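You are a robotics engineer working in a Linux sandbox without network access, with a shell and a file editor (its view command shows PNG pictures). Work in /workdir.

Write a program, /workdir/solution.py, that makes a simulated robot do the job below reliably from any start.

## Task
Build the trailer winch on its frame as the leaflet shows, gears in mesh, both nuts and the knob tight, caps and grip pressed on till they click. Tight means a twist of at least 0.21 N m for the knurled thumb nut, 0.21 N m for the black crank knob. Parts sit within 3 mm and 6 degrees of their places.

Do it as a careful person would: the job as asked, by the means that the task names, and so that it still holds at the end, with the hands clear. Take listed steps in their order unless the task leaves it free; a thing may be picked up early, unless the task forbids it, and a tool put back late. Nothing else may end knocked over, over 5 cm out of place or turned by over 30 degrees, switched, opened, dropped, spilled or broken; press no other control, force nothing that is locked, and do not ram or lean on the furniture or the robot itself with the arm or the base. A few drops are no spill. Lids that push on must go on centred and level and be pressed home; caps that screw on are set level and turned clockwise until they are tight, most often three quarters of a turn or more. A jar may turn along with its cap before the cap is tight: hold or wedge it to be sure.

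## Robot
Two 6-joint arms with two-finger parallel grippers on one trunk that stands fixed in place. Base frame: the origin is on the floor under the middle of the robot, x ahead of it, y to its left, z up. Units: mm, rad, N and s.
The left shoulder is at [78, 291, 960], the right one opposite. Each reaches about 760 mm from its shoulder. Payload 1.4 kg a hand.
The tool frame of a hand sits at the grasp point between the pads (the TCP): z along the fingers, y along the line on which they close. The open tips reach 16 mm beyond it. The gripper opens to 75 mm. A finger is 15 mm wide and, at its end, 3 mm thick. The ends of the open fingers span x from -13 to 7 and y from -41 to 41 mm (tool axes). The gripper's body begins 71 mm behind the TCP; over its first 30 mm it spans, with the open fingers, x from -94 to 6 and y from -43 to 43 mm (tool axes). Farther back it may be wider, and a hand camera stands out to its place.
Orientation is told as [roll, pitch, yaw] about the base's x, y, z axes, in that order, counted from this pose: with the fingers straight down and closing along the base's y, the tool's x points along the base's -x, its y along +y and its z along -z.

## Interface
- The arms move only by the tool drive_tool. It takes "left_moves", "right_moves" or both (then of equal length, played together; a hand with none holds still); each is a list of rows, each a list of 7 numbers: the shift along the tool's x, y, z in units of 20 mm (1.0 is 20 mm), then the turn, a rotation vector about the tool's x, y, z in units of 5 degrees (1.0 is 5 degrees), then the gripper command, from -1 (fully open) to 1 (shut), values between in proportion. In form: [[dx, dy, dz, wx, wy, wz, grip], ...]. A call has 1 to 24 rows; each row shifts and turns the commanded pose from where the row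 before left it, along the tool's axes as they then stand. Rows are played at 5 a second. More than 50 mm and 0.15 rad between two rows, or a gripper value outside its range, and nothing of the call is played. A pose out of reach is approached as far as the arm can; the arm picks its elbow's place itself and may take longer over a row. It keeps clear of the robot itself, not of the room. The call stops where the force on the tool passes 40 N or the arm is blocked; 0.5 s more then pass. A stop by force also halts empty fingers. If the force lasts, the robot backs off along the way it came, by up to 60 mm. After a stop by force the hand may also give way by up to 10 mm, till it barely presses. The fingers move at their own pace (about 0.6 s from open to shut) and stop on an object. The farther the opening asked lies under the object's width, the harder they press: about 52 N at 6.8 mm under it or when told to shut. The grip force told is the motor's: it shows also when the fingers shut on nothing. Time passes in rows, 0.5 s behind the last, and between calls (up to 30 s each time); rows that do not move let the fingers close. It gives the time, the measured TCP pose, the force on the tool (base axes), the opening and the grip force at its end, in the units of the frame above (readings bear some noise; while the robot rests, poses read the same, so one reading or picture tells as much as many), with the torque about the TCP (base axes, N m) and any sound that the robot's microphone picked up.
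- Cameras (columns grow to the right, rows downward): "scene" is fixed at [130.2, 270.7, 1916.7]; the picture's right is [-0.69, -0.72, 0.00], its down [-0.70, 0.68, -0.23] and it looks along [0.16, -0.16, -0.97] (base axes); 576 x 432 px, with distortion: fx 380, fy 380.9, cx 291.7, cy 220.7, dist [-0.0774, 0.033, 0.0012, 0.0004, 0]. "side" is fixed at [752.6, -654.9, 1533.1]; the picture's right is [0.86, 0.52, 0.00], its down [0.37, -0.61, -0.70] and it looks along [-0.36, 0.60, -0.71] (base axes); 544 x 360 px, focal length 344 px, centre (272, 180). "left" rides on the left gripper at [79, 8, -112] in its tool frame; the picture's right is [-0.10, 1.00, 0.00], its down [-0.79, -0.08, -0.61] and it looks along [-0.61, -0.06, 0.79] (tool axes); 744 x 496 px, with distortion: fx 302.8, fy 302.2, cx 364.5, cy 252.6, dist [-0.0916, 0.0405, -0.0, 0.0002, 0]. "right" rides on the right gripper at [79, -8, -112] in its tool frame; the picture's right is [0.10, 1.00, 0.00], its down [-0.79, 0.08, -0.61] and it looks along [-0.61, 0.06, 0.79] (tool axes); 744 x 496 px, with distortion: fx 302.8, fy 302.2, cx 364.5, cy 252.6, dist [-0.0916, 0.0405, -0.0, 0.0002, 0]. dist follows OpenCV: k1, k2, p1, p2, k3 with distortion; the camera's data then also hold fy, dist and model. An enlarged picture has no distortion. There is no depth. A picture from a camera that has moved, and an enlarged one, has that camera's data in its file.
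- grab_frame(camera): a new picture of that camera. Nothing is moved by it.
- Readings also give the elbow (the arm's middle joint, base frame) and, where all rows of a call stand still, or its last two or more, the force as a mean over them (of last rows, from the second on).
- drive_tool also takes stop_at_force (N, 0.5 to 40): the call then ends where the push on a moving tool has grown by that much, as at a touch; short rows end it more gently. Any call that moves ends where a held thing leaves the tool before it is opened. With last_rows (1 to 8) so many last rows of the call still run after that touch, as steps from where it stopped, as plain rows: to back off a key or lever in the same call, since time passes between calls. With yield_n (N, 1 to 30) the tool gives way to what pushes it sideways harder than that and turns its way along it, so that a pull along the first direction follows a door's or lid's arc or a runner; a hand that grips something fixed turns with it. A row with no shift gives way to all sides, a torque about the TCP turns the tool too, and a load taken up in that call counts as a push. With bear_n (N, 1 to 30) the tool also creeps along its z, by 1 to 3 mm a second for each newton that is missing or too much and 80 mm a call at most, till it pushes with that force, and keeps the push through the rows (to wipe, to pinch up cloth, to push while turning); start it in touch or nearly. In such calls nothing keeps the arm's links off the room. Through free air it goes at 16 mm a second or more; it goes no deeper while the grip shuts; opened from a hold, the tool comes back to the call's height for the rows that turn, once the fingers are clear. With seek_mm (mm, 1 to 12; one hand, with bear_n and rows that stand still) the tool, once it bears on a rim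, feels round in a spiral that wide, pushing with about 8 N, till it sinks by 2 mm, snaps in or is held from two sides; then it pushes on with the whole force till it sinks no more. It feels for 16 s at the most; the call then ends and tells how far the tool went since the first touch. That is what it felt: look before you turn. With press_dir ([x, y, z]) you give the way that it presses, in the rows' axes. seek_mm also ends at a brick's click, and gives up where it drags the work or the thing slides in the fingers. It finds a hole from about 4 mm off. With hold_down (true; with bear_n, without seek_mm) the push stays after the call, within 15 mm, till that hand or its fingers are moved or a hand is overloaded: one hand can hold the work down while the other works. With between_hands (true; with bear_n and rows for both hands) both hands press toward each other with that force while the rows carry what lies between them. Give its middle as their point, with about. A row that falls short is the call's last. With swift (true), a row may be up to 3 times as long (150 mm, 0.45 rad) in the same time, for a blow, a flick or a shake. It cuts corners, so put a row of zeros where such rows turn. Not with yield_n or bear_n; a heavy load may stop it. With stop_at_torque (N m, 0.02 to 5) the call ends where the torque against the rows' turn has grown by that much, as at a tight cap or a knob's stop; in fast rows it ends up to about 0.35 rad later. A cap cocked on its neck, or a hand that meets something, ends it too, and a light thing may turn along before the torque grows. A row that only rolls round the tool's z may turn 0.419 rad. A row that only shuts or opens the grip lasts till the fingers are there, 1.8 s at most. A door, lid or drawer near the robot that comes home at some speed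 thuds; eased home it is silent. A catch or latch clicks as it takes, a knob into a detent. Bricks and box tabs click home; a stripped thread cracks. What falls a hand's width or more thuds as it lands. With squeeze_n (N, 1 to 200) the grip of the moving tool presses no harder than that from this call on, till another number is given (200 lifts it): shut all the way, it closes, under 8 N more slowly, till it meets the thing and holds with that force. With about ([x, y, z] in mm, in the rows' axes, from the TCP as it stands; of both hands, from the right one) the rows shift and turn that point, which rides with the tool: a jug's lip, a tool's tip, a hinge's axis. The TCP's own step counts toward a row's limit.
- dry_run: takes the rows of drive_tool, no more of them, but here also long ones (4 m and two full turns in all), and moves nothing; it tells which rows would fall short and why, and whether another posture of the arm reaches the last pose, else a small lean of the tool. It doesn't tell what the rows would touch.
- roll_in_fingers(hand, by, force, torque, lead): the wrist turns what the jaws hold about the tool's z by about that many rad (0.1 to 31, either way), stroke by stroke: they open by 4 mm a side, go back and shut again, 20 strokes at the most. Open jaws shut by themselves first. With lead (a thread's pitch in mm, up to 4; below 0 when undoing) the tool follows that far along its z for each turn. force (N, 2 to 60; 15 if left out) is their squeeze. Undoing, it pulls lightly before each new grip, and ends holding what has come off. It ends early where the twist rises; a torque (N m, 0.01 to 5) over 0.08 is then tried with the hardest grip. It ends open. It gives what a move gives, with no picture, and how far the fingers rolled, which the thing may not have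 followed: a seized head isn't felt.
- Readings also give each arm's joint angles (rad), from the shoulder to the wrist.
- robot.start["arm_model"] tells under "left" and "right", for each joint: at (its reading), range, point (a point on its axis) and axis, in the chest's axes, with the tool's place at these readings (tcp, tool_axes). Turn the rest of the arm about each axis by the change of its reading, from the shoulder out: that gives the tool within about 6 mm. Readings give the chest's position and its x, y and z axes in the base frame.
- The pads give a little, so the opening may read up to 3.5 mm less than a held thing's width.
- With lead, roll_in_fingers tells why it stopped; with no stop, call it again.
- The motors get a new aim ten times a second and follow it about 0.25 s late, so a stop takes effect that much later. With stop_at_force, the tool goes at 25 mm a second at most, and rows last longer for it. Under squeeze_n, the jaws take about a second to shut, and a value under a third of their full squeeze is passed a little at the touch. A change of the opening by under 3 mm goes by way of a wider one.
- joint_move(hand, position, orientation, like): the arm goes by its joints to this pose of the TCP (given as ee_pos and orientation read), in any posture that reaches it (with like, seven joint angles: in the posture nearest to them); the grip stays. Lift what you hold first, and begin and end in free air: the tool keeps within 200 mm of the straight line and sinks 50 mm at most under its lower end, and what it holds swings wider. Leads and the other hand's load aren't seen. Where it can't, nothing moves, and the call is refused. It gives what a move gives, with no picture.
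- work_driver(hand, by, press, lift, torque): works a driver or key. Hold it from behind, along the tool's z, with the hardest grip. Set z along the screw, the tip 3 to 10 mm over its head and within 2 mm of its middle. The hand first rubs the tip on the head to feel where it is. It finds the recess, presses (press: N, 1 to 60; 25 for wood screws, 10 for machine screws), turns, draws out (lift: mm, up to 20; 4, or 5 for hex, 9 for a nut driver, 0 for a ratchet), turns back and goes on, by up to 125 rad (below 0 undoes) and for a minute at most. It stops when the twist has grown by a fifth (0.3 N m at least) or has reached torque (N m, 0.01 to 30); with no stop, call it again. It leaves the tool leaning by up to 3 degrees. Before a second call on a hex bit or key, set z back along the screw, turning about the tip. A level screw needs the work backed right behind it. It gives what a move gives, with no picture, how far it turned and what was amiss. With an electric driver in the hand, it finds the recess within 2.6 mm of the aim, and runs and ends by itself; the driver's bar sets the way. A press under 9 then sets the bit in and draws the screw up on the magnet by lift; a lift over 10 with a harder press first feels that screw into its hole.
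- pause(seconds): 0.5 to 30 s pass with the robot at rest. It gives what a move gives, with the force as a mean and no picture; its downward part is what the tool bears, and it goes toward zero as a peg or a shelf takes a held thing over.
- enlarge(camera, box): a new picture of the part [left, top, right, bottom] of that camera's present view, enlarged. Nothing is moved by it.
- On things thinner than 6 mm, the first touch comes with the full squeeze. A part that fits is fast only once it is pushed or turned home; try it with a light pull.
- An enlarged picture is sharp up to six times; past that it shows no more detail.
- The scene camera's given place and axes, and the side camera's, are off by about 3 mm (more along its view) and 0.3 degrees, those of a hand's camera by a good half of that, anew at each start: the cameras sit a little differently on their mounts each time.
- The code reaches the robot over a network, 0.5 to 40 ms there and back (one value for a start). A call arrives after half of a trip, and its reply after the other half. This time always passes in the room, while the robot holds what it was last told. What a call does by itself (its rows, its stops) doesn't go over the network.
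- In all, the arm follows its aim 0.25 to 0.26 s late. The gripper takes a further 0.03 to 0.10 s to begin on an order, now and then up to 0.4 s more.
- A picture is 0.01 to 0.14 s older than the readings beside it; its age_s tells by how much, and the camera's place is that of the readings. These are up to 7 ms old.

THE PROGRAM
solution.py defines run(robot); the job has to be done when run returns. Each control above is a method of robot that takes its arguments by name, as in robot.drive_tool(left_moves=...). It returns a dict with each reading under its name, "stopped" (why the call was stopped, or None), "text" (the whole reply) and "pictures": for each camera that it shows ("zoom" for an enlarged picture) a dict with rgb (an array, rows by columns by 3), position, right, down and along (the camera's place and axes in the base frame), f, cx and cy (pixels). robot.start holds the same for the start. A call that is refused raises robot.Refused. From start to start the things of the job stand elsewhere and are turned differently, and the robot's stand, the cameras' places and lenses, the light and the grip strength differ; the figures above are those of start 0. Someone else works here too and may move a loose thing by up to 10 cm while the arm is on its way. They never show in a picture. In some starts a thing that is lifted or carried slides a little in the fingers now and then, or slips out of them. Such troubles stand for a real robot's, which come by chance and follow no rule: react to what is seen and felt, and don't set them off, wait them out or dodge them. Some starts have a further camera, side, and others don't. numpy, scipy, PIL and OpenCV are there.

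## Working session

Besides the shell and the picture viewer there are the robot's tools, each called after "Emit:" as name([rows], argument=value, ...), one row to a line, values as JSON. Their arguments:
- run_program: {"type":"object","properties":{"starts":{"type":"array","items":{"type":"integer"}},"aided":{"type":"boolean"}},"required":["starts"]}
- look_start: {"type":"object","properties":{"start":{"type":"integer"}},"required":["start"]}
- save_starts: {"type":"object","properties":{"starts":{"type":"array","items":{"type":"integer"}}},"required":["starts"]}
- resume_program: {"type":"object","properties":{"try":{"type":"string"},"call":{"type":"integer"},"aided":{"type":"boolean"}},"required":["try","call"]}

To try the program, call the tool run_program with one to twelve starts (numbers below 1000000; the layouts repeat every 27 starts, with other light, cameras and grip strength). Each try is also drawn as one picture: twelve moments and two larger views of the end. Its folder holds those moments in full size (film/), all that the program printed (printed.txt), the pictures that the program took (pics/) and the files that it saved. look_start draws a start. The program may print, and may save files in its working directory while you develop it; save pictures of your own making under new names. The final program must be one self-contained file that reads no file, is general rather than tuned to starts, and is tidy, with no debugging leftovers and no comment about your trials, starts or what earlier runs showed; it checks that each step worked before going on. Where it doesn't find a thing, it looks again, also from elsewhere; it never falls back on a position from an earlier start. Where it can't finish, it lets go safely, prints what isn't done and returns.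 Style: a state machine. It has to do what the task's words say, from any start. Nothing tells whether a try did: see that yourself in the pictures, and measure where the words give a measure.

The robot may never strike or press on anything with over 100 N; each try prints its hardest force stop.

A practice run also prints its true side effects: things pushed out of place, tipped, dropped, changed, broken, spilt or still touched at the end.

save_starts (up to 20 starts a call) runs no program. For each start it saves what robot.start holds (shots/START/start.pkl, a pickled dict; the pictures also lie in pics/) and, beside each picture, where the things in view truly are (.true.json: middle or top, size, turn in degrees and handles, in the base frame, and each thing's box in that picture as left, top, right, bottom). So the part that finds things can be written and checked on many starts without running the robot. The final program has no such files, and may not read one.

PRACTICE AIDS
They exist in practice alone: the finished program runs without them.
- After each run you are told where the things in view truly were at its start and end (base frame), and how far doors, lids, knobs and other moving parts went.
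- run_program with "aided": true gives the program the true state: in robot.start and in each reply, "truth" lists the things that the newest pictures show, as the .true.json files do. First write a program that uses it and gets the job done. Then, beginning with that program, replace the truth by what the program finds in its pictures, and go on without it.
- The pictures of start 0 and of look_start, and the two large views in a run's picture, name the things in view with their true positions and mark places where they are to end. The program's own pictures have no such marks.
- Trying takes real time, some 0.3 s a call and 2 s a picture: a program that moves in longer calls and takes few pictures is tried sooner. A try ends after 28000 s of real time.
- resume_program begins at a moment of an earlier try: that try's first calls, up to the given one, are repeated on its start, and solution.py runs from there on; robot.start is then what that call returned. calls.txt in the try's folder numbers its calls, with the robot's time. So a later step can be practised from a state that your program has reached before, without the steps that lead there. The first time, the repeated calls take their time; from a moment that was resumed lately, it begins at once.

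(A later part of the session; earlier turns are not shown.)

```bash
cd /workdir && cat src/a_geometry.py src/b_shapes.py src/c_parts.py
```

```text
"""Builds the trailer winch on its frame, step by step as the leaflet shows."""
import functools
import itertools
from dataclasses import dataclass

import cv2
import numpy as np
from scipy.linalg import block_diag
from scipy.spatial import ConvexHull
from scipy.spatial.distance import cdist
from scipy.spatial.transform import Rotation

cv2.setNumThreads(1)

# ---------------------------------------------------------------- geometry
# Lengths are in mm, angles in rad, and a pose is a 4 x 4 matrix.

DEG = np.pi / 180
UP = np.array([0.0, 0.0, 1.0])
FINGERS_DOWN = np.diag([-1.0, 1.0, -1.0])
BENCH_Z = 740.0


def rx(a):
    c, s = np.cos(a), np.sin(a)
    return np.array([[1, 0, 0], [0, c, -s], [0, s, c]])


def ry(a):
    c, s = np.cos(a), np.sin(a)
    return np.array([[c, 0, s], [0, 1, 0], [-s, 0, c]])


def rz(a):
    c, s = np.cos(a), np.sin(a)
    return np.array([[c, -s, 0], [s, c, 0], [0, 0, 1]])


def rot(vector):
    return cv2.Rodrigues(np.array(vector, float))[0]


def rotvec(matrix):
    m = np.array(matrix[:3, :3])
    half = np.array([m[2, 1] - m[1, 2], m[0, 2] - m[2, 0], m[1, 0] - m[0, 1]]) / 2
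    sine, cosine = np.linalg.norm(half), (np.trace(m) - 1) / 2
    if cosine < -0.9:
        return cv2.Rodrigues(m)[0].ravel()
    return half * (np.arctan2(sine, cosine) / sine if sine > 1e-12 else 1.0)


def pose(position=(0, 0, 0), axes=None):
    out = np.eye(4)
    out[:3, 3] = position
    if axes is not None:
        out[:3, :3] = axes
    return out


def upright(x, y, z, yaw=0.0):
    return pose((x, y, z), rz(yaw))


def inv(p):
    return pose(-p[:3, :3].T @ p[:3, 3], p[:3, :3].T)


def apply(p, points):
    return np.asarray(points, float) @ p[:3, :3].T + p[:3, 3]


def shifted(p, by):
    return pose(by) @ p


def raised(p, height):
    return shifted(p, UP * height)


def turned(p, centre, axes):
    """The pose p after a turn about a point, both given in p's outer frame."""
    return pose(centre, axes) @ pose(-np.asarray(centre, float)) @ p


def nudge(step):
    """A small motion (shift, rotation vector) as a pose."""
    return pose(step[:3], rot(step[3:]))


def step_of(p):
    return np.r_[p[:3, 3], rotvec(p)]


def adjoint(p):
    """Maps a small motion in p's axes to the same motion in the outer frame."""
    out = np.zeros((6, 6))
    out[:3, :3] = out[3:, 3:] = p[:3, :3]
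    out[:3, 3:] = np.cross(p[:3, 3], p[:3, :3].T).T
    return out


def spread(*deviations):
    return np.diag(np.square(deviations, dtype=float))


def between(a, b, share):
    return pose(a[:3, 3] + (b[:3, 3] - a[:3, 3]) * share,
                a[:3, :3] @ rot(rotvec(inv(a) @ b) * share))


def yaw_of(p):
    return np.arctan2(p[1, 0] - p[0, 1], p[0, 0] + p[1, 1])


def bearing(v):
    return np.arctan2(v[1], v[0])


def lean_of(p):
    return np.arccos(np.clip(p[2, 2], -1, 1))


def wrap(angle, period=2 * np.pi):
    return (angle + period / 2) % period - period / 2


def norm(v):
    return np.linalg.norm(v, axis=-1)


def unit(v):
    return v / np.maximum(norm(v), 1e-9)[..., None]


def note(*what):  # DEV
    print(*what)  # DEV
from a_geometry import *


# ------------------------------------------------------------------ shapes

def polar(radii, angles, at=(0, 0)):
    return np.stack([radii * np.cos(angles), radii * np.sin(angles)], -1) + at


def circle(radius, at=(0, 0)):
    return polar(radius, np.arange(0, 360, 4) * DEG, at)


def hexagon(across):
    return polar(across / np.sqrt(3), np.arange(30, 390, 60) * DEG)


def rounded(length, width, radius=0.0, at=(0, 0)):
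    x, y = length / 2 - radius, width / 2 - radius
    arc = np.linspace(0, 90, 9 if radius else 1)
    return np.vstack([polar(radius, (arc + 90 * i) * DEG, corner) for i, corner
                      in enumerate([(x, y), (-x, y), (-x, -y), (x, -y)])]) + at


def gear(count, tip, root, widths, phase=0.0):
    flank = list(zip(widths, (tip, (tip + root) / 2, root)))
    return toothed(count, [(-w, r) for w, r in flank[::-1]] + flank, phase)


def lobed(radius, depth):
    angles = np.arange(0, 360, 3) * DEG
    return polar(radius - depth * (1 - np.sin(5 * angles)) / 2, angles)


def toothed(count, profile, phase=0.0):
    """An outline that repeats a profile of (share of the pitch, radius)."""
    share, radii = np.array(profile).T
    angles = (np.arange(count)[:, None] + share).ravel() * 2 * np.pi / count
    return polar(np.tile(radii, count), angles + phase)


class Shape:
    """The edges that a camera sees on a thing, and the solids that it fills."""

    def __init__(self, spacing=0.7):
        self.spacing = spacing
        self.rims = np.zeros((0, 4, 3))   # point, direction, normals of the two faces
        self.flanks = np.zeros((0, 4))    # point on a rod's axis, radius
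        self.rods = np.zeros((0, 5))      # x, y, radius, foot, top
        self.boxes = np.zeros((0, 6))     # low corner, high corner
        self.hulls = []                   # planes of convex bodies that only hide things
        self.patches = []                 # colour, points on a top face that has it

    def rim(self, outline, z, face=1):
        """A level edge round an anticlockwise outline, on a top (1) or an underside (-1)."""
        corners = np.c_[outline, np.full(len(outline), z)]
        legs = np.roll(corners, -1, 0) - corners
        run = np.r_[0, np.cumsum(norm(legs))]
        at = np.arange(self.spacing / 2, run[-1], self.spacing)
        leg = np.searchsorted(run, at) - 1
        way = unit(legs)[leg]
        new = [corners[leg] + way * (at - run[leg])[:, None], way,
               np.cross(way, UP), np.tile(face * UP, (len(at), 1))]
        self.rims = np.vstack([self.rims, np.stack(new, 1)])
        return self

    def wire(self, *corners):
        for a, b in itertools.pairwise(np.array(corners, float)):
            points = np.linspace(a, b, int(norm(b - a) / self.spacing) + 3)[1:-1]
            self.rims = np.vstack([self.rims, [[p, unit(b - a), UP, -UP] for p in points]])
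        return self

    def prism(self, outline, foot, top):
        walls = np.cross(unit(np.c_[np.roll(outline, -1, 0) - outline, 0 * outline[:, 0]]), UP)
        for corner, before, after in zip(outline, np.roll(walls, 1, 0), walls):
            if np.cross(before, after)[2] > 0 and before @ after < 0.6:
                self.rims = np.vstack([self.rims, [
                    [(*corner, z), UP, before, after]
                    for z in np.arange(foot + 0.8, top - 0.8, self.spacing)]])
        return self.rim(outline, foot, -1).rim(outline, top)

    def holes(self, z, *radii, at=(0, 0)):
        for radius in radii:
            self.rim(circle(radius, at), z)
        return self

    def paint(self, colour, outline, z):
        self.patches.append((colour, np.c_[outline, np.full(len(outline), z)][::3]))
        return self

    def flank(self, radius, foot, top, at=(0, 0)):
        new = [(*at, z, radius) for z in np.arange(foot + 0.8, top - 0.8, self.spacing)]
        self.flanks = np.vstack([self.flanks, *new])
        return self

    def core(self, radius, foot, top, at=(0, 0)):
        self.rods = np.vstack([self.rods, (*at, radius, foot, top)])
        return self

    def rod(self, radius, foot, top, at=(0, 0)):
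        self.prism(circle(radius, at), foot, top)
        return self.flank(radius, foot, top, at).core(radius, foot, top, at)

    def pin(self, radius, foot, top, end, taper, at=(0, 0)):
        """A rod that narrows to the radius `end` over its last `taper` mm."""
        self.rim(circle(radius, at), foot, -1).rim(circle(end, at), top)
        self.flank(radius, foot, top - taper, at).core(radius, foot, top - taper, at)
        return self.core(end, top - taper - 1, top, at)

    def box(self, low, high):
        self.boxes = np.vstack([self.boxes, (*low, *high)])
        return self

    def hull(self, corners):
        self.hulls.append(np.unique(ConvexHull(corners).equations.round(4), axis=0))
        return self

    def slab(self, length, width, radius, foot, top, at=(0, 0)):
        self.prism(rounded(length, width, radius, at), foot, top)
        for half in {(length / 2, width / 2 - radius), (length / 2 - radius, width / 2)}:
            self.box((*np.subtract(at, half), foot), (*np.add(at, half), top))
        return self

    def bounds(self):
        x, y, r, foot, top = self.rods.T
        solids = np.vstack([self.boxes, np.c_[x - r, y - r, foot, x + r, y + r, top]])
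        return np.array([solids[:, :3].min(0), solids[:, 3:].max(0)])

    @property
    def height(self):
        return self.bounds[1, 2]

    def edges_from(self, eye):
        """Points and directions of all edges, with the rods' flanks as seen from there."""
        centre, radius = self.flanks[:, :3], self.flanks[:, 3:]
        away = (eye - centre) * (1, 1, 0)
        share = np.minimum(radius / np.maximum(norm(away), 1e-6)[:, None], 1)
        base = centre + unit(away) * radius * share
        side = np.cross(UP, unit(away)) * radius * np.sqrt(1 - share ** 2)
        facing = np.sum(self.rims[:, 2:] * (eye - self.rims[:, :1]), 2).max(1) > 0
        return (np.vstack([self.rims[facing, 0], base + side, base - side]),
                np.vstack([self.rims[facing, 1], np.tile(UP, (2 * len(base), 1))]))

    def hides(self, points, eye, margin):
        """Which points lie behind the solids, these grown by the margin."""
        ray = eye - points
        ray[np.abs(ray) < 1e-6] = 1e-6
        hidden = np.zeros(len(points), bool)
        flat = np.sum(ray[:, :2] ** 2, 1)
        for x, y, radius, foot, top in self.rods:
            a = (foot - margin - points[:, 2]) / ray[:, 2]
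            b = (top + margin - points[:, 2]) / ray[:, 2]
            enter, leave = np.maximum(np.minimum(a, b), 0), np.minimum(np.maximum(a, b), 1)
            off = points[:, :2] - (x, y)
            near = np.clip(-np.sum(off * ray[:, :2], 1) / flat, enter, leave)
            hidden |= (enter < leave) & (norm(off + ray[:, :2] * near[:, None]) < radius + margin)
        for box in self.boxes:
            a, b = (box[:3] - margin - points) / ray, (box[3:] + margin - points) / ray
            enter = np.maximum(np.minimum(a, b).max(1), 0)
            hidden |= enter < np.minimum(np.maximum(a, b).min(1), 1)
        for planes in self.hulls:
            rate = ray @ planes[:, :3].T
            cut = -(points @ planes[:, :3].T + planes[:, 3] - 0.5) / rate
            hidden |= np.where(rate < 0, cut, 0).max(1).clip(0) < np.where(rate > 0, cut, 1).min(1)
        return hidden

    def distance(self, points):
        """How far each point lies outside the solids."""
        best = np.full(len(points), np.inf)
        for x, y, radius, foot, top in self.rods:
            out = np.c_[norm(points[:, :2] - (x, y)) - radius,
                        np.maximum(foot - points[:, 2], points[:, 2] - top)]
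            best = np.minimum(best, norm(np.maximum(out, 0)) + np.minimum(out.max(1), 0))
        for box in self.boxes:
            out = np.maximum(box[:3] - points, points - box[3:])
            best = np.minimum(best, norm(np.maximum(out, 0)) + np.minimum(out.max(1), 0))
        return best
from b_shapes import *

# ------------------------------------------------------------------- parts
# A thing's origin is at its foot, on the axis of its hole. The frame's lies on top of its
# plate, with x from the left stud to the right one.

FRAME_HEIGHT = 23.0
LEFT_STUD, AXLE, BEARING, RIGHT_STUD = (-105, 0), (-30, 0), (32.5, 0), (105, 0)
PAWL_POST, STOP_PIN = (72, -20), (52, -31)
CRANK_PIN = (115, 0)
STAND_PEGS = ((-28, 0), (28, 0))


def frame_shape():
    s = Shape(1.0).slab(270, 120, 3, -FRAME_HEIGHT, -4).slab(249.8, 113.9, 12, -4, 0)
    s.rim(rounded(55, 14, 0, (62, 40)), 0.3).holes(0, 7.25, at=BEARING)
    for screw in itertools.product((-110, 110), (-44, 44)):
        s.holes(1.5, 4.4, at=screw)
    for stud in (LEFT_STUD, RIGHT_STUD):
        s.pin(4, 0, 84.7, 2.5, 3, stud)
    s.pin(6, 0, 83.5, 4.8, 1.2, AXLE).pin(3, 0, 19.3, 2.2, 0.8, STOP_PIN)
    s.pin(8, 0, 11.7, 7.3, 0.8, PAWL_POST).pin(4, 11.7, 29.6, 3, 1.2, PAWL_POST)
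    return s.paint("white", rounded(230, 104, 20), 0)


def drum_shape():
    s = Shape().prism(gear(40, 52.5, 47, (0.08, 0.205, 0.32)), 0, 8).core(47, 0, 8)
    s.rod(27, 8, 51).holes(51, 10.7, 7.15)
    return s.paint("brass", circle(41), 8).paint("blue", circle(19), 51)


def shaft_shape():
    s = Shape().rod(7, 0, 16).prism(gear(10, 15, 9.4, (0.05, 0.19, 0.3), 90 * DEG), 16, 26)
    s.core(9.4, 16, 26).prism(hexagon(15), 26, 37).core(7.5, 26, 37).rod(7, 37, 110)
    return s.prism(hexagon(10), 110, 119).core(5, 110, 119).pin(3.75, 119, 130, 2.5, 1.5)


def ring_shape():
    s = Shape().prism(toothed(12, [(0, 18), (0.06, 14.6)]), 0, 10).core(14.6, 0, 10)
    return s.rim(hexagon(16.3), 10).paint("black", circle(12), 10)


def pawl_shape():
    outline = np.vstack([polar(9, np.linspace(-129.5, 129.5, 60) * DEG), (-34.9, 1), (-34.9, -1)])
    s = Shape().prism(outline, 0, 10).core(9, 0, 10).holes(10, 4.55)
    for x, half in ((-14, 5), (-22, 3.4), (-29, 2), (-34.5, 0.9)):
        s.box((x, -half, 0), (0, half, 10))
    return s.paint("red", np.vstack([circle(6.8), rounded(18, 2, 1, (-17, 0))]), 10)


def plate_shape():
    s = Shape(1.0).slab(250, 48, 12, 0, 4)
    for at, radius in ((LEFT_STUD, 4.5), (AXLE, 6.3), (BEARING, 9.85), (RIGHT_STUD, 4.5)):
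        s.holes(4, radius, at=at)
    return s.paint("white", rounded(230, 36, 15), 4)


def crank_shape():
    outline = rounded(138.3, 26, 6.3, (56.15, 0))
    outline[:, 1] -= 2.9 * np.sign(outline[:, 1]) * (outline[:, 0] > 50)
    s = Shape().prism(outline, 0, 10).rim(hexagon(10.6), 10).pin(5, 10, 50, 4.2, 1, CRANK_PIN)
    s.box((-11, -11.3, 0), (50, 11.3, 10)).box((40, -9.6, 0), (122, 9.6, 10))
    return s.paint("white", rounded(85, 10, 5, (55, 0)), 10)


def nut_shape():
    s = Shape().core(9.5, 0, 5).rim(circle(14.2), 5.2, -1).flank(14.3, 5, 13).core(14, 5, 12.6)
    s.holes(12.8, 14.2).core(13.2, 5, 14).holes(14, 4.95)
    return s.paint("brass", circle(9), 14)


def knob_shape():
    s = Shape().core(8.3, 0, 5).rim(lobed(17, 3), 5, -1).rim(lobed(16.3, 3), 15.8)
    for lobe in polar(11, np.arange(18, 360, 72) * DEG):
        s.flank(6, 5, 15, lobe).core(5.9, 5, 15, lobe)
    s.core(13, 5, 16).holes(16, 8.45, 4.55)
    return s.paint("black", circle(11), 16).paint("brass", circle(6.6), 16)


def stand_shape():
    s = Shape(1.0).slab(100, 40, 0, 0, 6)
    for peg in STAND_PEGS:
        s.core(9, 6, 19, peg).pin(5.1, 19, 25.2, 4, 1, peg)
    return s.paint("wood", rounded(10, 30, 5), 6)


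def rack_shape():
    s = Shape(1.0).box((-67, -10, 0), (67, 10, 6))
    return s.slab(12, 80, 0, 0, 14, (-67, 0)).slab(12, 80, 0, 0, 14, (67, 0))


def leaflet_shape():
    s = Shape()
    for z in range(0, 300, 30):
        s.box((-220, 0.45 * z - 2, z), (220, 250, z + 30))
    return s


SHAPES = {
    "frame": frame_shape(),
    "washer": Shape().rod(16, 0, 2.5).holes(2.5, 7.15).paint("white", circle(11.5), 2.5),
    "drum": drum_shape(),
    "cheek": Shape().rod(40, 0, 1.8).rod(12.85, 1.8, 12).holes(12, 7.1)
                    .paint("brass", circle(30), 1.8),
    "shaft": shaft_shape(),
    "ring": ring_shape(),
    "pawl": pawl_shape(),
    "yellow cap": Shape().pin(8, 0, 11.6, 7.35, 1.5).paint("yellow", circle(4), 11.6),
    "tube": Shape().rod(9.5, 0, 70).holes(70, 4.6).paint("white", circle(7), 70),
    "plate": plate_shape(),
    "bush": Shape().rod(8.8, 0, 3.85).rod(13.5, 3.85, 12.6).holes(12.6, 7)
                   .paint("bronze", circle(10.2), 12.6),
    "nut": nut_shape(),
    "blue cap": Shape().pin(11, 0, 13.4, 10.4, 1.5).paint("blue", circle(6), 13.4),
    "crank": crank_shape(),
    "knob": knob_shape(),
    "grip": Shape().pin(12.5, 0, 62, 10.6, 3).paint("black", circle(6), 62),
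    "stand": stand_shape(),
    "rack": rack_shape(),
    "block": Shape(1.0).slab(50, 50, 0, 0, 20).paint("wood", circle(20), 20),
    "leaflet": leaflet_shape(),
}
# The turn after which a thing looks the same again; the others are round.
PERIODS = {kind: degrees * DEG for kind, degrees in dict(
    frame=360, drum=9, shaft=180, ring=60, pawl=360, plate=360, crank=360, knob=72,
    stand=180, rack=180, block=90).items()}


@dataclass(eq=False)
class Thing:
    kind: str
    local: np.ndarray         # its pose on its carrier
    carrier: object = None    # an arm, another thing, or None for the bench

    @property
    def shape(self):
        return SHAPES[self.kind]

    @property
    def pose(self):
        return self.local if self.carrier is None else self.carrier.pose @ self.local

    @property
    def at(self):
        return self.pose[:3, 3]

    def slopes(self):
        """How it moves in the base frame with each of its unknowns."""
        return adjoint(self.pose)

    def correct(self, step):
        self.local = self.local @ nudge(step)
```

```bash
cd /workdir && cat src/d_vision.py src/e_survey.py solution.py
```

```text
from c_parts import *


# ------------------------------------------------------------------ vision

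# Ranges of log(red / green), log(green / blue) and log(brightness), less the bench's.
GLARE = ((0.02, 0.22), (-0.13, 0.45), (0.55, 3))
COLOURS = {
    "bench": [((-0.04, 0.035), (-0.055, 0.035), (-3, 0.3))],
    "white": [((0.03, 0.14), (-0.18, 0.03), (0.1, 3))],
    "black": [((0.08, 0.22), (-0.38, -0.08), (-3, 0.1))],
    "red": [((0.45, 1.3), (-0.2, 0.05), (-3, 3))],
    "blue": [((-0.5, 0.0), (-0.9, -0.3), (-3, 3))],
    "yellow": [((0.1, 0.33), (0.45, 1.1), (-3, 3))],
    "wood": [((0.2, 0.33), (0.12, 0.26), (-3, 3))],
    "brass": [((0.05, 0.31), (0.24, 0.55), (-3, 3)), GLARE],
    "bronze": [((0.25, 0.55), (0.08, 0.45), (-3, 3)), GLARE],
}


class View:
    """A picture with its lens, and the pose that its camera is believed to have."""

    def __init__(self, picture):
        self.rgb = np.asarray(picture["rgb"], np.float32)
        self.size = np.array(self.rgb.shape[1::-1])
        self.focal = np.array([picture["f"], picture.get("fy", picture["f"])])
        self.centre = np.array([picture["cx"], picture["cy"]]) - 0.5
        self.dist = np.array(picture.get("dist", np.zeros(5)), float)
        u, _, v = np.linalg.svd(np.array([picture[k] for k in ("right", "down", "along")]).T)
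        self.camera = pose(picture["position"], u @ v)
        self._grain = {}

    def pixels(self, points):
        return self.lens(apply(inv(self.camera), points))

    def lens(self, local):
        xy = local[..., :2] / np.maximum(local[..., 2:], 1.0)
        if self.dist.any():
            k1, k2, p1, p2, k3 = self.dist
            x, y = xy[..., 0], xy[..., 1]
            r2 = np.minimum(x * x + y * y, 9)
            gain = 1 + r2 * (k1 + r2 * (k2 + r2 * k3))
            xy = np.stack([x * gain + 2 * p1 * x * y + p2 * (r2 + 2 * x * x),
                           y * gain + p1 * (r2 + 2 * y * y) + 2 * p2 * x * y], -1)
        return xy * self.focal + self.centre

    def ground(self, pixels, z):
        """Where the rays through these pixels of an undistorted picture reach that height."""
        xy = (np.asarray(pixels, float) - self.centre) / self.focal
        rays = np.concatenate([xy, np.ones_like(xy[..., :1])], -1) @ self.camera[:3, :3].T
        return self.camera[:3, 3] + rays * (z - self.camera[2, 3]) / rays[..., 2:]

    def inside(self, pixels, margin=4):
        return np.all((pixels >= margin) & (pixels <= self.size - 1 - margin), -1)

    def sample(self, pixels, image=None):
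        grid = np.asarray(pixels, np.float32).reshape(len(pixels), -1, 2)
        out = cv2.remap(self.rgb if image is None else image, grid, None,
                        cv2.INTER_LINEAR, borderMode=cv2.BORDER_REPLICATE)
        return out.reshape(*pixels.shape[:-1], -1)

    def tones(self):
        red, green, blue = np.log(cv2.blur(self.rgb, (3, 3)) + 8).transpose(2, 0, 1)
        tones = np.dstack([red - green, green - blue, (red + green + blue) / 3])
        few = tones[::4, ::4].reshape(-1, 3)
        bench = (few[:, 0] < 0.02) & (few[:, 1] > 0.02) & (few[:, 1] - few[:, 0] > 0.1)
        return tones - np.median(few[bench] if bench.any() else few, 0)

    @staticmethod
    def likeness(tones, colour):
        """How much these tones are of that colour, from 0 to 1."""
        boxes = np.array(COLOURS[colour], np.float32).transpose(0, 2, 1)
        beyond = [np.maximum(low - tones, tones - high).max(-1) for low, high in boxes]
        return np.clip(1 - np.min(beyond, 0) / 0.03, 0, 1)

    def colour_match(self, thing):
        return np.mean([
            self.likeness(self.sample(self.pixels(apply(thing.pose, points)), self.tones),
                          colour).mean() for colour, points in thing.shape.patches] or [1])

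    def edge_field(self):
        """Sharp edges at each pixel, as cos and sin of the doubled angle; shadows are soft."""
        soft = cv2.GaussianBlur(self.rgb, (0, 0), 0.9)
        gx = cv2.Sobel(soft, -1, 1, 0, scale=0.125)
        gy = cv2.Sobel(soft, -1, 0, 1, scale=0.125)
        field = np.dstack([np.sum(gx * gx - gy * gy, 2), np.sum(2 * gx * gy, 2)])
        sharp = sum(np.sum(g * (g - 1.15 * cv2.GaussianBlur(g, (0, 0), 2.5)), 2) for g in (gx, gy))
        sharp = np.maximum(sharp, 0)
        peak = cv2.dilate(sharp, np.ones((3, 3), np.uint8))
        return unit(field) * (sharp / (peak + 12.0))[..., None]

    def grain(self, blur):
        if blur not in self._grain:
            self._grain[blur] = cv2.GaussianBlur(self.edge_field, (0, 0), blur) * (0.6 + 0.7 * blur)
        return self._grain[blur]

    def edges_of(self, things, others=(), gap=3.0):
        """The things' edges that show in this picture: points, directions and owners."""
        eye = self.camera[:3, 3]
        found = [(np.zeros((0, 3)), np.zeros((0, 3)), np.zeros(0, int))]
        for index, thing in enumerate(things):
            points, ways = thing.shape.edges_from(apply(inv(thing.pose), eye))
            points, ways = apply(thing.pose, points), ways @ thing.pose[:3, :3].T
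            at = self.pixels(points)
            keep = self.inside(at) & ((points - eye) @ self.camera[:3, 2] > 25)
            run = norm(self.pixels(points + ways * thing.shape.spacing) - at) * keep
            keep &= np.diff(np.floor(np.cumsum(run) / gap), prepend=0) > 0
            found.append((points[keep], ways[keep], np.full(keep.sum(), index)))
        points, ways, owner = (np.concatenate(part) for part in zip(*found))
        for index, thing in enumerate([*things, *(t for t in others if t not in things)]):
            back = inv(thing.pose)
            keep = ~thing.shape.hides(apply(back, points), apply(back, eye), -0.3)
            points, ways, owner = points[keep], ways[keep], owner[keep]
        return points, ways, owner

    def normals(self, points, ways):
        at = self.pixels(points)
        along = unit(self.pixels(points + ways * 0.2) - at)
        return at, along[..., ::-1] * (1, -1)

    def support(self, points, ways, blur=0.8):
        """How well the picture bears out each edge point, from -1 to 1."""
        at, n = self.normals(points, ways)
        field = self.sample(at, self.grain(blur))
        agree = field[..., 0] * (n[..., 0] ** 2 - n[..., 1] ** 2) + field[..., 1] * 2 * n.prod(-1)
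        return np.minimum(agree, 1) * self.inside(at, 1)

    def backing(self, thing, others=(), blur=0.8):
        points, ways, _ = self.edges_of([thing], others)
        return self.support(points, ways, blur).mean() if len(points) > 8 else 0.0

    def crossings(self, at, normal, reach):
        """Offset of the likeliest edge across each point, and how sure that is."""
        steps = np.arange(-reach - 2, reach + 2.1, 0.5)
        line = at[:, None] + normal[:, None] * steps[:, None]
        along = normal[:, None, ::-1] * (1, -1)
        profile = sum(self.sample(line + along * k) for k in (-1.2, 0, 1.2)) / 3
        slope = norm(profile[:, 3:] - profile[:, :-3])
        left, middle, right = slope[:, :-2], slope[:, 1:-1], slope[:, 2:]
        bend = np.minimum(left - 2 * middle + right, -1e-3)
        offset = steps[2:-3] + 0.25 + np.clip(0.25 * (left - right) / bend, -0.25, 0.25)
        merit = np.where((middle >= left) & (middle > right), middle, 0)
        choice = np.argmax(merit ** 0.7 * np.exp(-1.2 * (offset / reach) ** 2), 1)
        rows = np.arange(len(at))
        strength = merit[rows, choice]
        return offset[rows, choice], strength ** 2 / (strength ** 2 + 14.0 ** 2)


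@dataclass
class Fit:
    step: np.ndarray      # moves the edges, in the pivot's axes, onto the picture's
    spread: np.ndarray    # the covariance that is left
    support: float


def edge_slopes(view, points, ways, pivot):
    """How many pixels each edge point moves across its edge with a motion about the pivot."""
    at, normal = view.normals(points, ways)
    probes = np.diag([0.01] * 3 + [1e-4] * 3)
    return np.stack([np.sum((view.pixels(apply(pivot @ nudge(d) @ inv(pivot), points)) - at)
                            * normal, 1) / d.max() for d in probes], 1)


def search(view, points, ways, pivot, doubt):
    """The motion about the pivot, within the doubt, that lays the edges best on the picture."""
    thin = np.s_[::len(points) // 200 + 1]
    points, ways = points[thin], ways[thin]
    root = np.linalg.cholesky(doubt)
    _, sizes, modes = np.linalg.svd(edge_slopes(view, points, ways, pivot) @ root, False)
    sizes = np.maximum(sizes / np.sqrt(len(points)), 1e-6)
    stride = 1.2
    while np.prod(2 * np.rint(3 * sizes / stride) + 1) > 5000:
        stride *= 1.2
    counts = np.rint(3 * sizes / stride)
    tries = np.array(list(itertools.product(*(np.arange(-n, n + 1) for n in counts))))
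    tries = tries * stride / sizes
    local, local_ways = apply(inv(pivot), points), ways @ pivot[:3, :3]
    while True:
        steps = tries @ modes @ root.T
        axes = (pivot[:3, :3] @ Rotation.from_rotvec(steps[:, 3:]).as_matrix()).transpose(0, 2, 1)
        support = view.support(local @ axes + apply(pivot, steps[:, None, :3]),
                               local_ways @ axes, max(round(0.7 * stride), 0.8)).mean(1)
        order = np.argsort(0.003 * np.sum(tries ** 2, 1) - support)[:40]
        if stride < 1.3:
            return steps[order[0]]
        stride /= 2
        splits = [(-1, 1) if size > stride / 4 else (0,) for size in sizes]
        offsets = np.array(list(itertools.product(*splits))) * stride / sizes / 2
        tries = (tries[order, None] + offsets).reshape(-1, 6)


def align(view, points, ways, pivot, doubt, step, reaches=(4, 3, 2, 2)):
    """Refines a motion about the pivot that moves the edges, as one body, onto the picture's."""
    prior = np.linalg.inv(doubt)

    def moved():
        motion = pivot @ nudge(step) @ inv(pivot)
        return apply(motion, points), ways @ motion[:3, :3].T

    for reach in reaches:
        at, normal = view.normals(*moved())
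        offset, sure = view.crossings(at, normal, reach)
        sure = sure * view.inside(at, 2)
        slopes = edge_slopes(view, *moved(), pivot @ pose(step[:3]))
        change = np.zeros(6)
        for scale in (0.6, 0.35, 0.25, 0.25):
            rest = (offset - slopes @ change) / (scale * reach)
            weighted = slopes.T * sure / (1 + rest ** 2 / 2) ** 2
            information = weighted @ slopes + prior
            change = np.linalg.solve(information, weighted @ offset - prior @ step)
        step = step + change
    return Fit(step, np.linalg.inv(information), float(view.support(*moved()).mean()))
from d_vision import *

# ------------------------------------------------------------------ survey

AREA = np.array([[200.0, -560.0], [1000.0, 800.0]])
MAP_SCALE = 1.4    # pixels to a mm
# A round mark on each kind of thing: its middle, the radii of its edges, a colour and its radius.
MARKS = {
    "frame": ((*BEARING, 0), [7.25], "white", 45),
    "plate": ((*BEARING, 4), [9.85], "white", 17),
    "drum": ((0, 0, 51), [10.7, 27], "blue", 19),
    "cheek": ((0, 0, 2), [40], "brass", 30),
    "block": ((0, 0, 20), [], "wood", 21),
    "washer": ((0, 0, 2.5), [7.15, 16], "white", 11.5),
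    "knob": ((0, 0, 16), [4.5, 8.45], "black", 11.5),
    "pawl": ((0, 0, 10), [4.55, 9], "red", 6.8),
    "bush": ((0, 0, 12.6), [7, 13.5], "bronze", 10.2),
    "nut": ((0, 0, 14), [4.95, 14.2], "brass", 9),
    "tube": ((0, 0, 70), [4.6, 9.5], "white", 7),
    "crank": ((0, 0, 10), [5.5], "white", 9),
    "ring": ((0, 0, 10), [8.5], "black", 12),
    "blue cap": ((0, 0, 13), [11], "blue", 6),
    "yellow cap": ((0, 0, 11), [8], "yellow", 4),
    "grip": ((0, 0, 60), [12.4], "black", 8),
}


def overhead_map(whole, tiles):
    """The enlarged tiles joined into one picture, as a camera looking straight down sees it."""
    eye = whole.camera[:3, 3]
    width, height = np.ptp(AREA, axis=0)[::-1] * MAP_SCALE
    row, column = np.mgrid[:int(height), :int(width)].astype(np.float32) + 0.5
    ground = np.dstack([AREA[1, 0] - row / MAP_SCALE, AREA[1, 1] - column / MAP_SCALE,
                        np.full(row.shape, BENCH_Z)])
    coarse = whole.sample(whole.pixels(ground))
    rgb = coarse.copy()
    for tile in tiles:
        at = tile.pixels(ground)
        inside = tile.inside(at, 1)
        if inside.any():
            rgb[inside] = tile.sample(at)[inside]
            rgb[inside] *= np.median((coarse[inside] + 1) / (rgb[inside] + 1), 0)
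    cy, cx = (AREA[1] - eye[:2]) * MAP_SCALE
    return View(dict(rgb=rgb, f=(eye[2] - BENCH_Z) * MAP_SCALE, cx=cx, cy=cy, position=eye,
                     right=(0, -1, 0), down=(-1, 0, 0), along=(0, 0, -1)))


def mark_strength(view, kind):
    """How much each pixel of the map looks like the middle of that kind's mark."""
    (_, _, z), radii, colour, colour_radius = MARKS[kind]
    scale = view.focal[0] / (view.camera[2, 3] - BENCH_Z - z)
    half = int(max(*radii, colour_radius, 0) * scale) + 3
    y, x = np.mgrid[-half:half + 1, -half:half + 1]

    def ring(radius):
        weight = np.exp(-(np.hypot(x, y) - radius * scale) ** 2)
        return weight / weight.sum()

    strength = 0.1
    if radii:
        rings, angle = np.mean([ring(r) for r in radii], 0), 2 * np.arctan2(y, x)
        strength += sum(cv2.filter2D(view.grain(0.8)[..., i], -1, rings * wave(angle))
                        for i, wave in enumerate((np.cos, np.sin)))
    tint = cv2.filter2D(view.likeness(view.tones, colour), -1, ring(colour_radius))
    return strength * (0.2 + tint ** 2)


def best_yaw(view, thing, centre, others=(), yaws=None):
    """The thing's pose after that turn about an upright through `centre` which fits best."""
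    if yaws is None:
        period = PERIODS.get(thing.kind, 0.01)
        yaws = np.arange(0, period, 1.5 / np.ptp(thing.shape.bounds[:, 0]))
    poses = [turned(thing.pose, centre, rot(thing.pose[:3, 2] * yaw)) for yaw in yaws]
    return max(poses, key=lambda p: view.backing(Thing(thing.kind, p), others, 1.3))


def find(view, kind, free, foot=BENCH_Z, count=1):
    """The things of that kind on the free part of the map, best first."""
    mark = np.array(MARKS[kind][0], float)
    strength = mark_strength(view, kind) * free
    found, best = [], strength.max()
    while len(found) < count + 3 and strength.max() > 0.5 * best:
        row, column = np.unravel_index(np.argmax(strength), strength.shape)
        share = strength[row, column] / best
        cv2.circle(strength, (column, row), int(12 * MAP_SCALE), 0, -1)
        centre = view.ground((column, row), foot + mark[2])
        thing = Thing(kind, best_yaw(view, Thing(kind, pose(centre - mark)), centre))
        fit = align(view, *view.edges_of([thing], gap=1.5)[:2], thing.pose,
                    spread(2, 2, 0.01, 1e-4, 1e-4, 0.1), np.zeros(6))
        thing.correct(fit.step)
        found.append((share * fit.support * (0.3 + 0.7 * view.colour_match(thing)), thing))
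    found.sort(key=lambda f: -f[0])
    note("find", kind, np.round([f[0] for f in found], 2))
    return [thing for merit, thing in found[:count] if merit > 0.2]


def cover(view, free, thing):
    """Takes what the thing hides off the free part of the map."""
    for x, y, radius, foot, top in thing.shape.rods:
        rim = circle(radius + 1, (x, y))
        corners = [(*p, z) for p in rim[::4] for z in (foot, top)]
        cv2.fillConvexPoly(free, hull_of(view, thing, corners), 0)
    for box in thing.shape.boxes:
        corners = list(itertools.product(*box.reshape(2, 3).T))
        cv2.fillConvexPoly(free, hull_of(view, thing, corners), 0)


def hull_of(view, thing, corners):
    return cv2.convexHull(np.rint(view.pixels(apply(thing.pose, corners))).astype(np.int32))


def outlines(mask, width):
    """The outlines of the mask's patches that are wider than that, the largest first."""
    kernel = cv2.getStructuringElement(cv2.MORPH_ELLIPSE, (int(width * MAP_SCALE) | 1,) * 2)
    mask = cv2.morphologyEx(mask.astype(np.uint8), cv2.MORPH_OPEN, kernel)
    found, _ = cv2.findContours(mask, cv2.RETR_EXTERNAL, cv2.CHAIN_APPROX_NONE)
    return sorted(found, key=cv2.contourArea, reverse=True)


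def find_bench(view):
    """The bench's top on the map, less the leaflet; its corners; and the leaflet."""
    green = view.likeness(view.tones, "bench") > 0.5
    rim = cv2.convexHull(outlines(green, 8)[0])
    free = cv2.fillConvexPoly(np.zeros(green.shape, np.uint8), rim, 1)
    sheet = max(outlines(free & ~green, 30)[:2], key=lambda o: -o[:, 0, 1].mean())
    cv2.fillPoly(free, [sheet], 0)
    points = view.ground(sheet[:, 0], BENCH_Z)
    chords = [(a, b) for a, b in zip(points[::10], np.roll(points, -300, 0)[::10])
              if unit(b - a)[1] < -0.8]
    on_line = max((np.abs((points - a) @ unit(np.cross(UP, b - a))) < 2 for a, b in chords),
                  key=np.sum)
    foot = points[on_line]
    left, right = foot[np.argmax(foot[:, 1])], foot[np.argmin(foot[:, 1])]
    leaflet = Thing("leaflet", upright(*(left + right) / 2, bearing(right - left)))
    corners = view.ground(cv2.boxPoints(cv2.minAreaRect(rim)), BENCH_Z)[:, :2]
    return free, corners, leaflet
import sys,os,json
sys.path.insert(0,'/workdir/dev')
from arm0 import *
from cam import *
OFF={'left':([0.02,-0.97,-0.13,-3.52,0.04,-1.8],[-21.5,6.3,-2.5]),'right':([-0.57,-0.85,0.87,1.48,1.9,2.14],[-0.7,1.6,-6.3])}
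def tiles(sc):
    H,W=sc['rgb'].shape[:2]
    x,y,z=np.meshgrid(np.arange(200,841,20),np.arange(-560,801,20),[740,800]); uv=proj(sc,np.stack([x,y,z],-1).reshape(-1,3))
    uv=uv[(uv>0).all(1)&(uv<[W,H]).all(1)]; size=np.array([W,H])//4; lo=uv.min(0)//1
    return [np.r_[a,a+size].astype(int).tolist() for a in (np.clip(lo+c*(size-4)-2,0,[W,H]-size) for c in np.unique((uv-lo)//(size-4),axis=0))]
def plans():
    T=json.load(open('/workdir/shots/2/pics/000_scene.true.json'))['things']; C=[np.array(t['centre']) for t in T]+[np.array([528,-318,747.]),np.array([320,-370,770.]),np.array([394,-58,778.]),np.array([414,-91,835.]),np.array([414,44,835.]),np.array([488,-184,850.]),np.array([488,-184,772.])]
    tall=np.array([C[i] for i in (2,4,7,8,11,17,19,20)]+[[414,119,0]])[:,:2]; rng=np.random.default_rng(0); out=[]
    for h,ids in (('left',[0,2,3,5,9,10,20]),('right',[4,21,22,6,7,11,12,14,15,16,17,18,19])):
        for i in ids:
            got=[]
            for k in range(3000):
                yaw=rng.uniform(-2,2); d=rng.uniform(170,300); hz=rng.uniform(825,950); cam=np.r_[C[i][:2]-d*np.array([np.cos(yaw),np.sin(yaw)]),hz]
                R=aim(yaw+rng.uniform(-.4,.4),rng.uniform(0.6,1.05)); p=cam-R@[79,8*SIDE[h],-112]; q=ik(h,p-OFF[h][1],R)
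                if q is None: continue
                q=q-np.radians(OFF[h][0])
                if not ok(q) or q[2]>2.4 or q[1]<-0.3 or abs(q[0])>1.3 or p[2]<820 or p[0]>600 or cam[0]<190: continue
                S=np.linspace(cam,p,6); near=np.linalg.norm(S[:,None,:2]-tall,axis=-1).min(1)<110
                if (S[near,2]<915).any(): continue
                got.append((np.arctan2(hz-C[i][2],d)+d/1500,yaw,q,d))
            got.sort(key=lambda g:g[0]); pick=[got[0]]+[g for g in got if abs(g[1]-got[0][1])>0.7][:1]
            out+=[(h,i,C[i],g[2],g[3]) for g in pick]
    return out
def run(robot):
    s=int(os.getcwd().split('start')[-1])
    robot=Log(robot); arms={h:Arm(robot,h) for h in SIDE}; sc=robot.start['pictures']['scene']
    def park(A): A.goq(np.array([SIDE[A.hand]*1.5,0.05,1.68,1.4,0,0]))
    for A in arms.values(): park(A)
    robot.grab_frame(camera='scene')
    for b in tiles(sc): robot.enlarge(camera='scene',box=b)
    if s!=2: return
    shots=[]; last=None
    for h,i,C,q,d in plans():
        A=arms[h]
        if last not in (None,h): park(arms[last])
        last=h; up=q+np.array([0,-0.3,0,0,0,0])
        A.play(A.jpath(up)+A.jpath(q,up))
        p,R=fk(h,ik(h,A.p,A.R)+np.radians(OFF[h][0])); p=p+OFF[h][1]; c=dict(robot.start['pictures'][h]); R0=from_rpy(robot.start[h+'_orientation'])
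        for k in ('right','down','along'): c[k]=R@R0.T@c[k]
        c['position']=p+R@[79,8*SIDE[h],-112]; u,v=proj(c,C); hw=max(62,303*{0:80,2:90,3:60,9:150,4:130,11:100,7:80,17:80}.get(i,50)/d); hh=hw*2/3
        u=np.clip(u,hw,744-hw); v=np.clip(v,hh,496-hh)
        z=robot.enlarge(camera=h,box=[int(u-hw),int(v-hh),int(u+hw),int(v+hh)])['pictures']['zoom']
        shots.append((h,i,C,z,A.p,A.R,p,R)); A.goq(up)
    pickle.dump(shots,open('shots.pkl','wb'))
```

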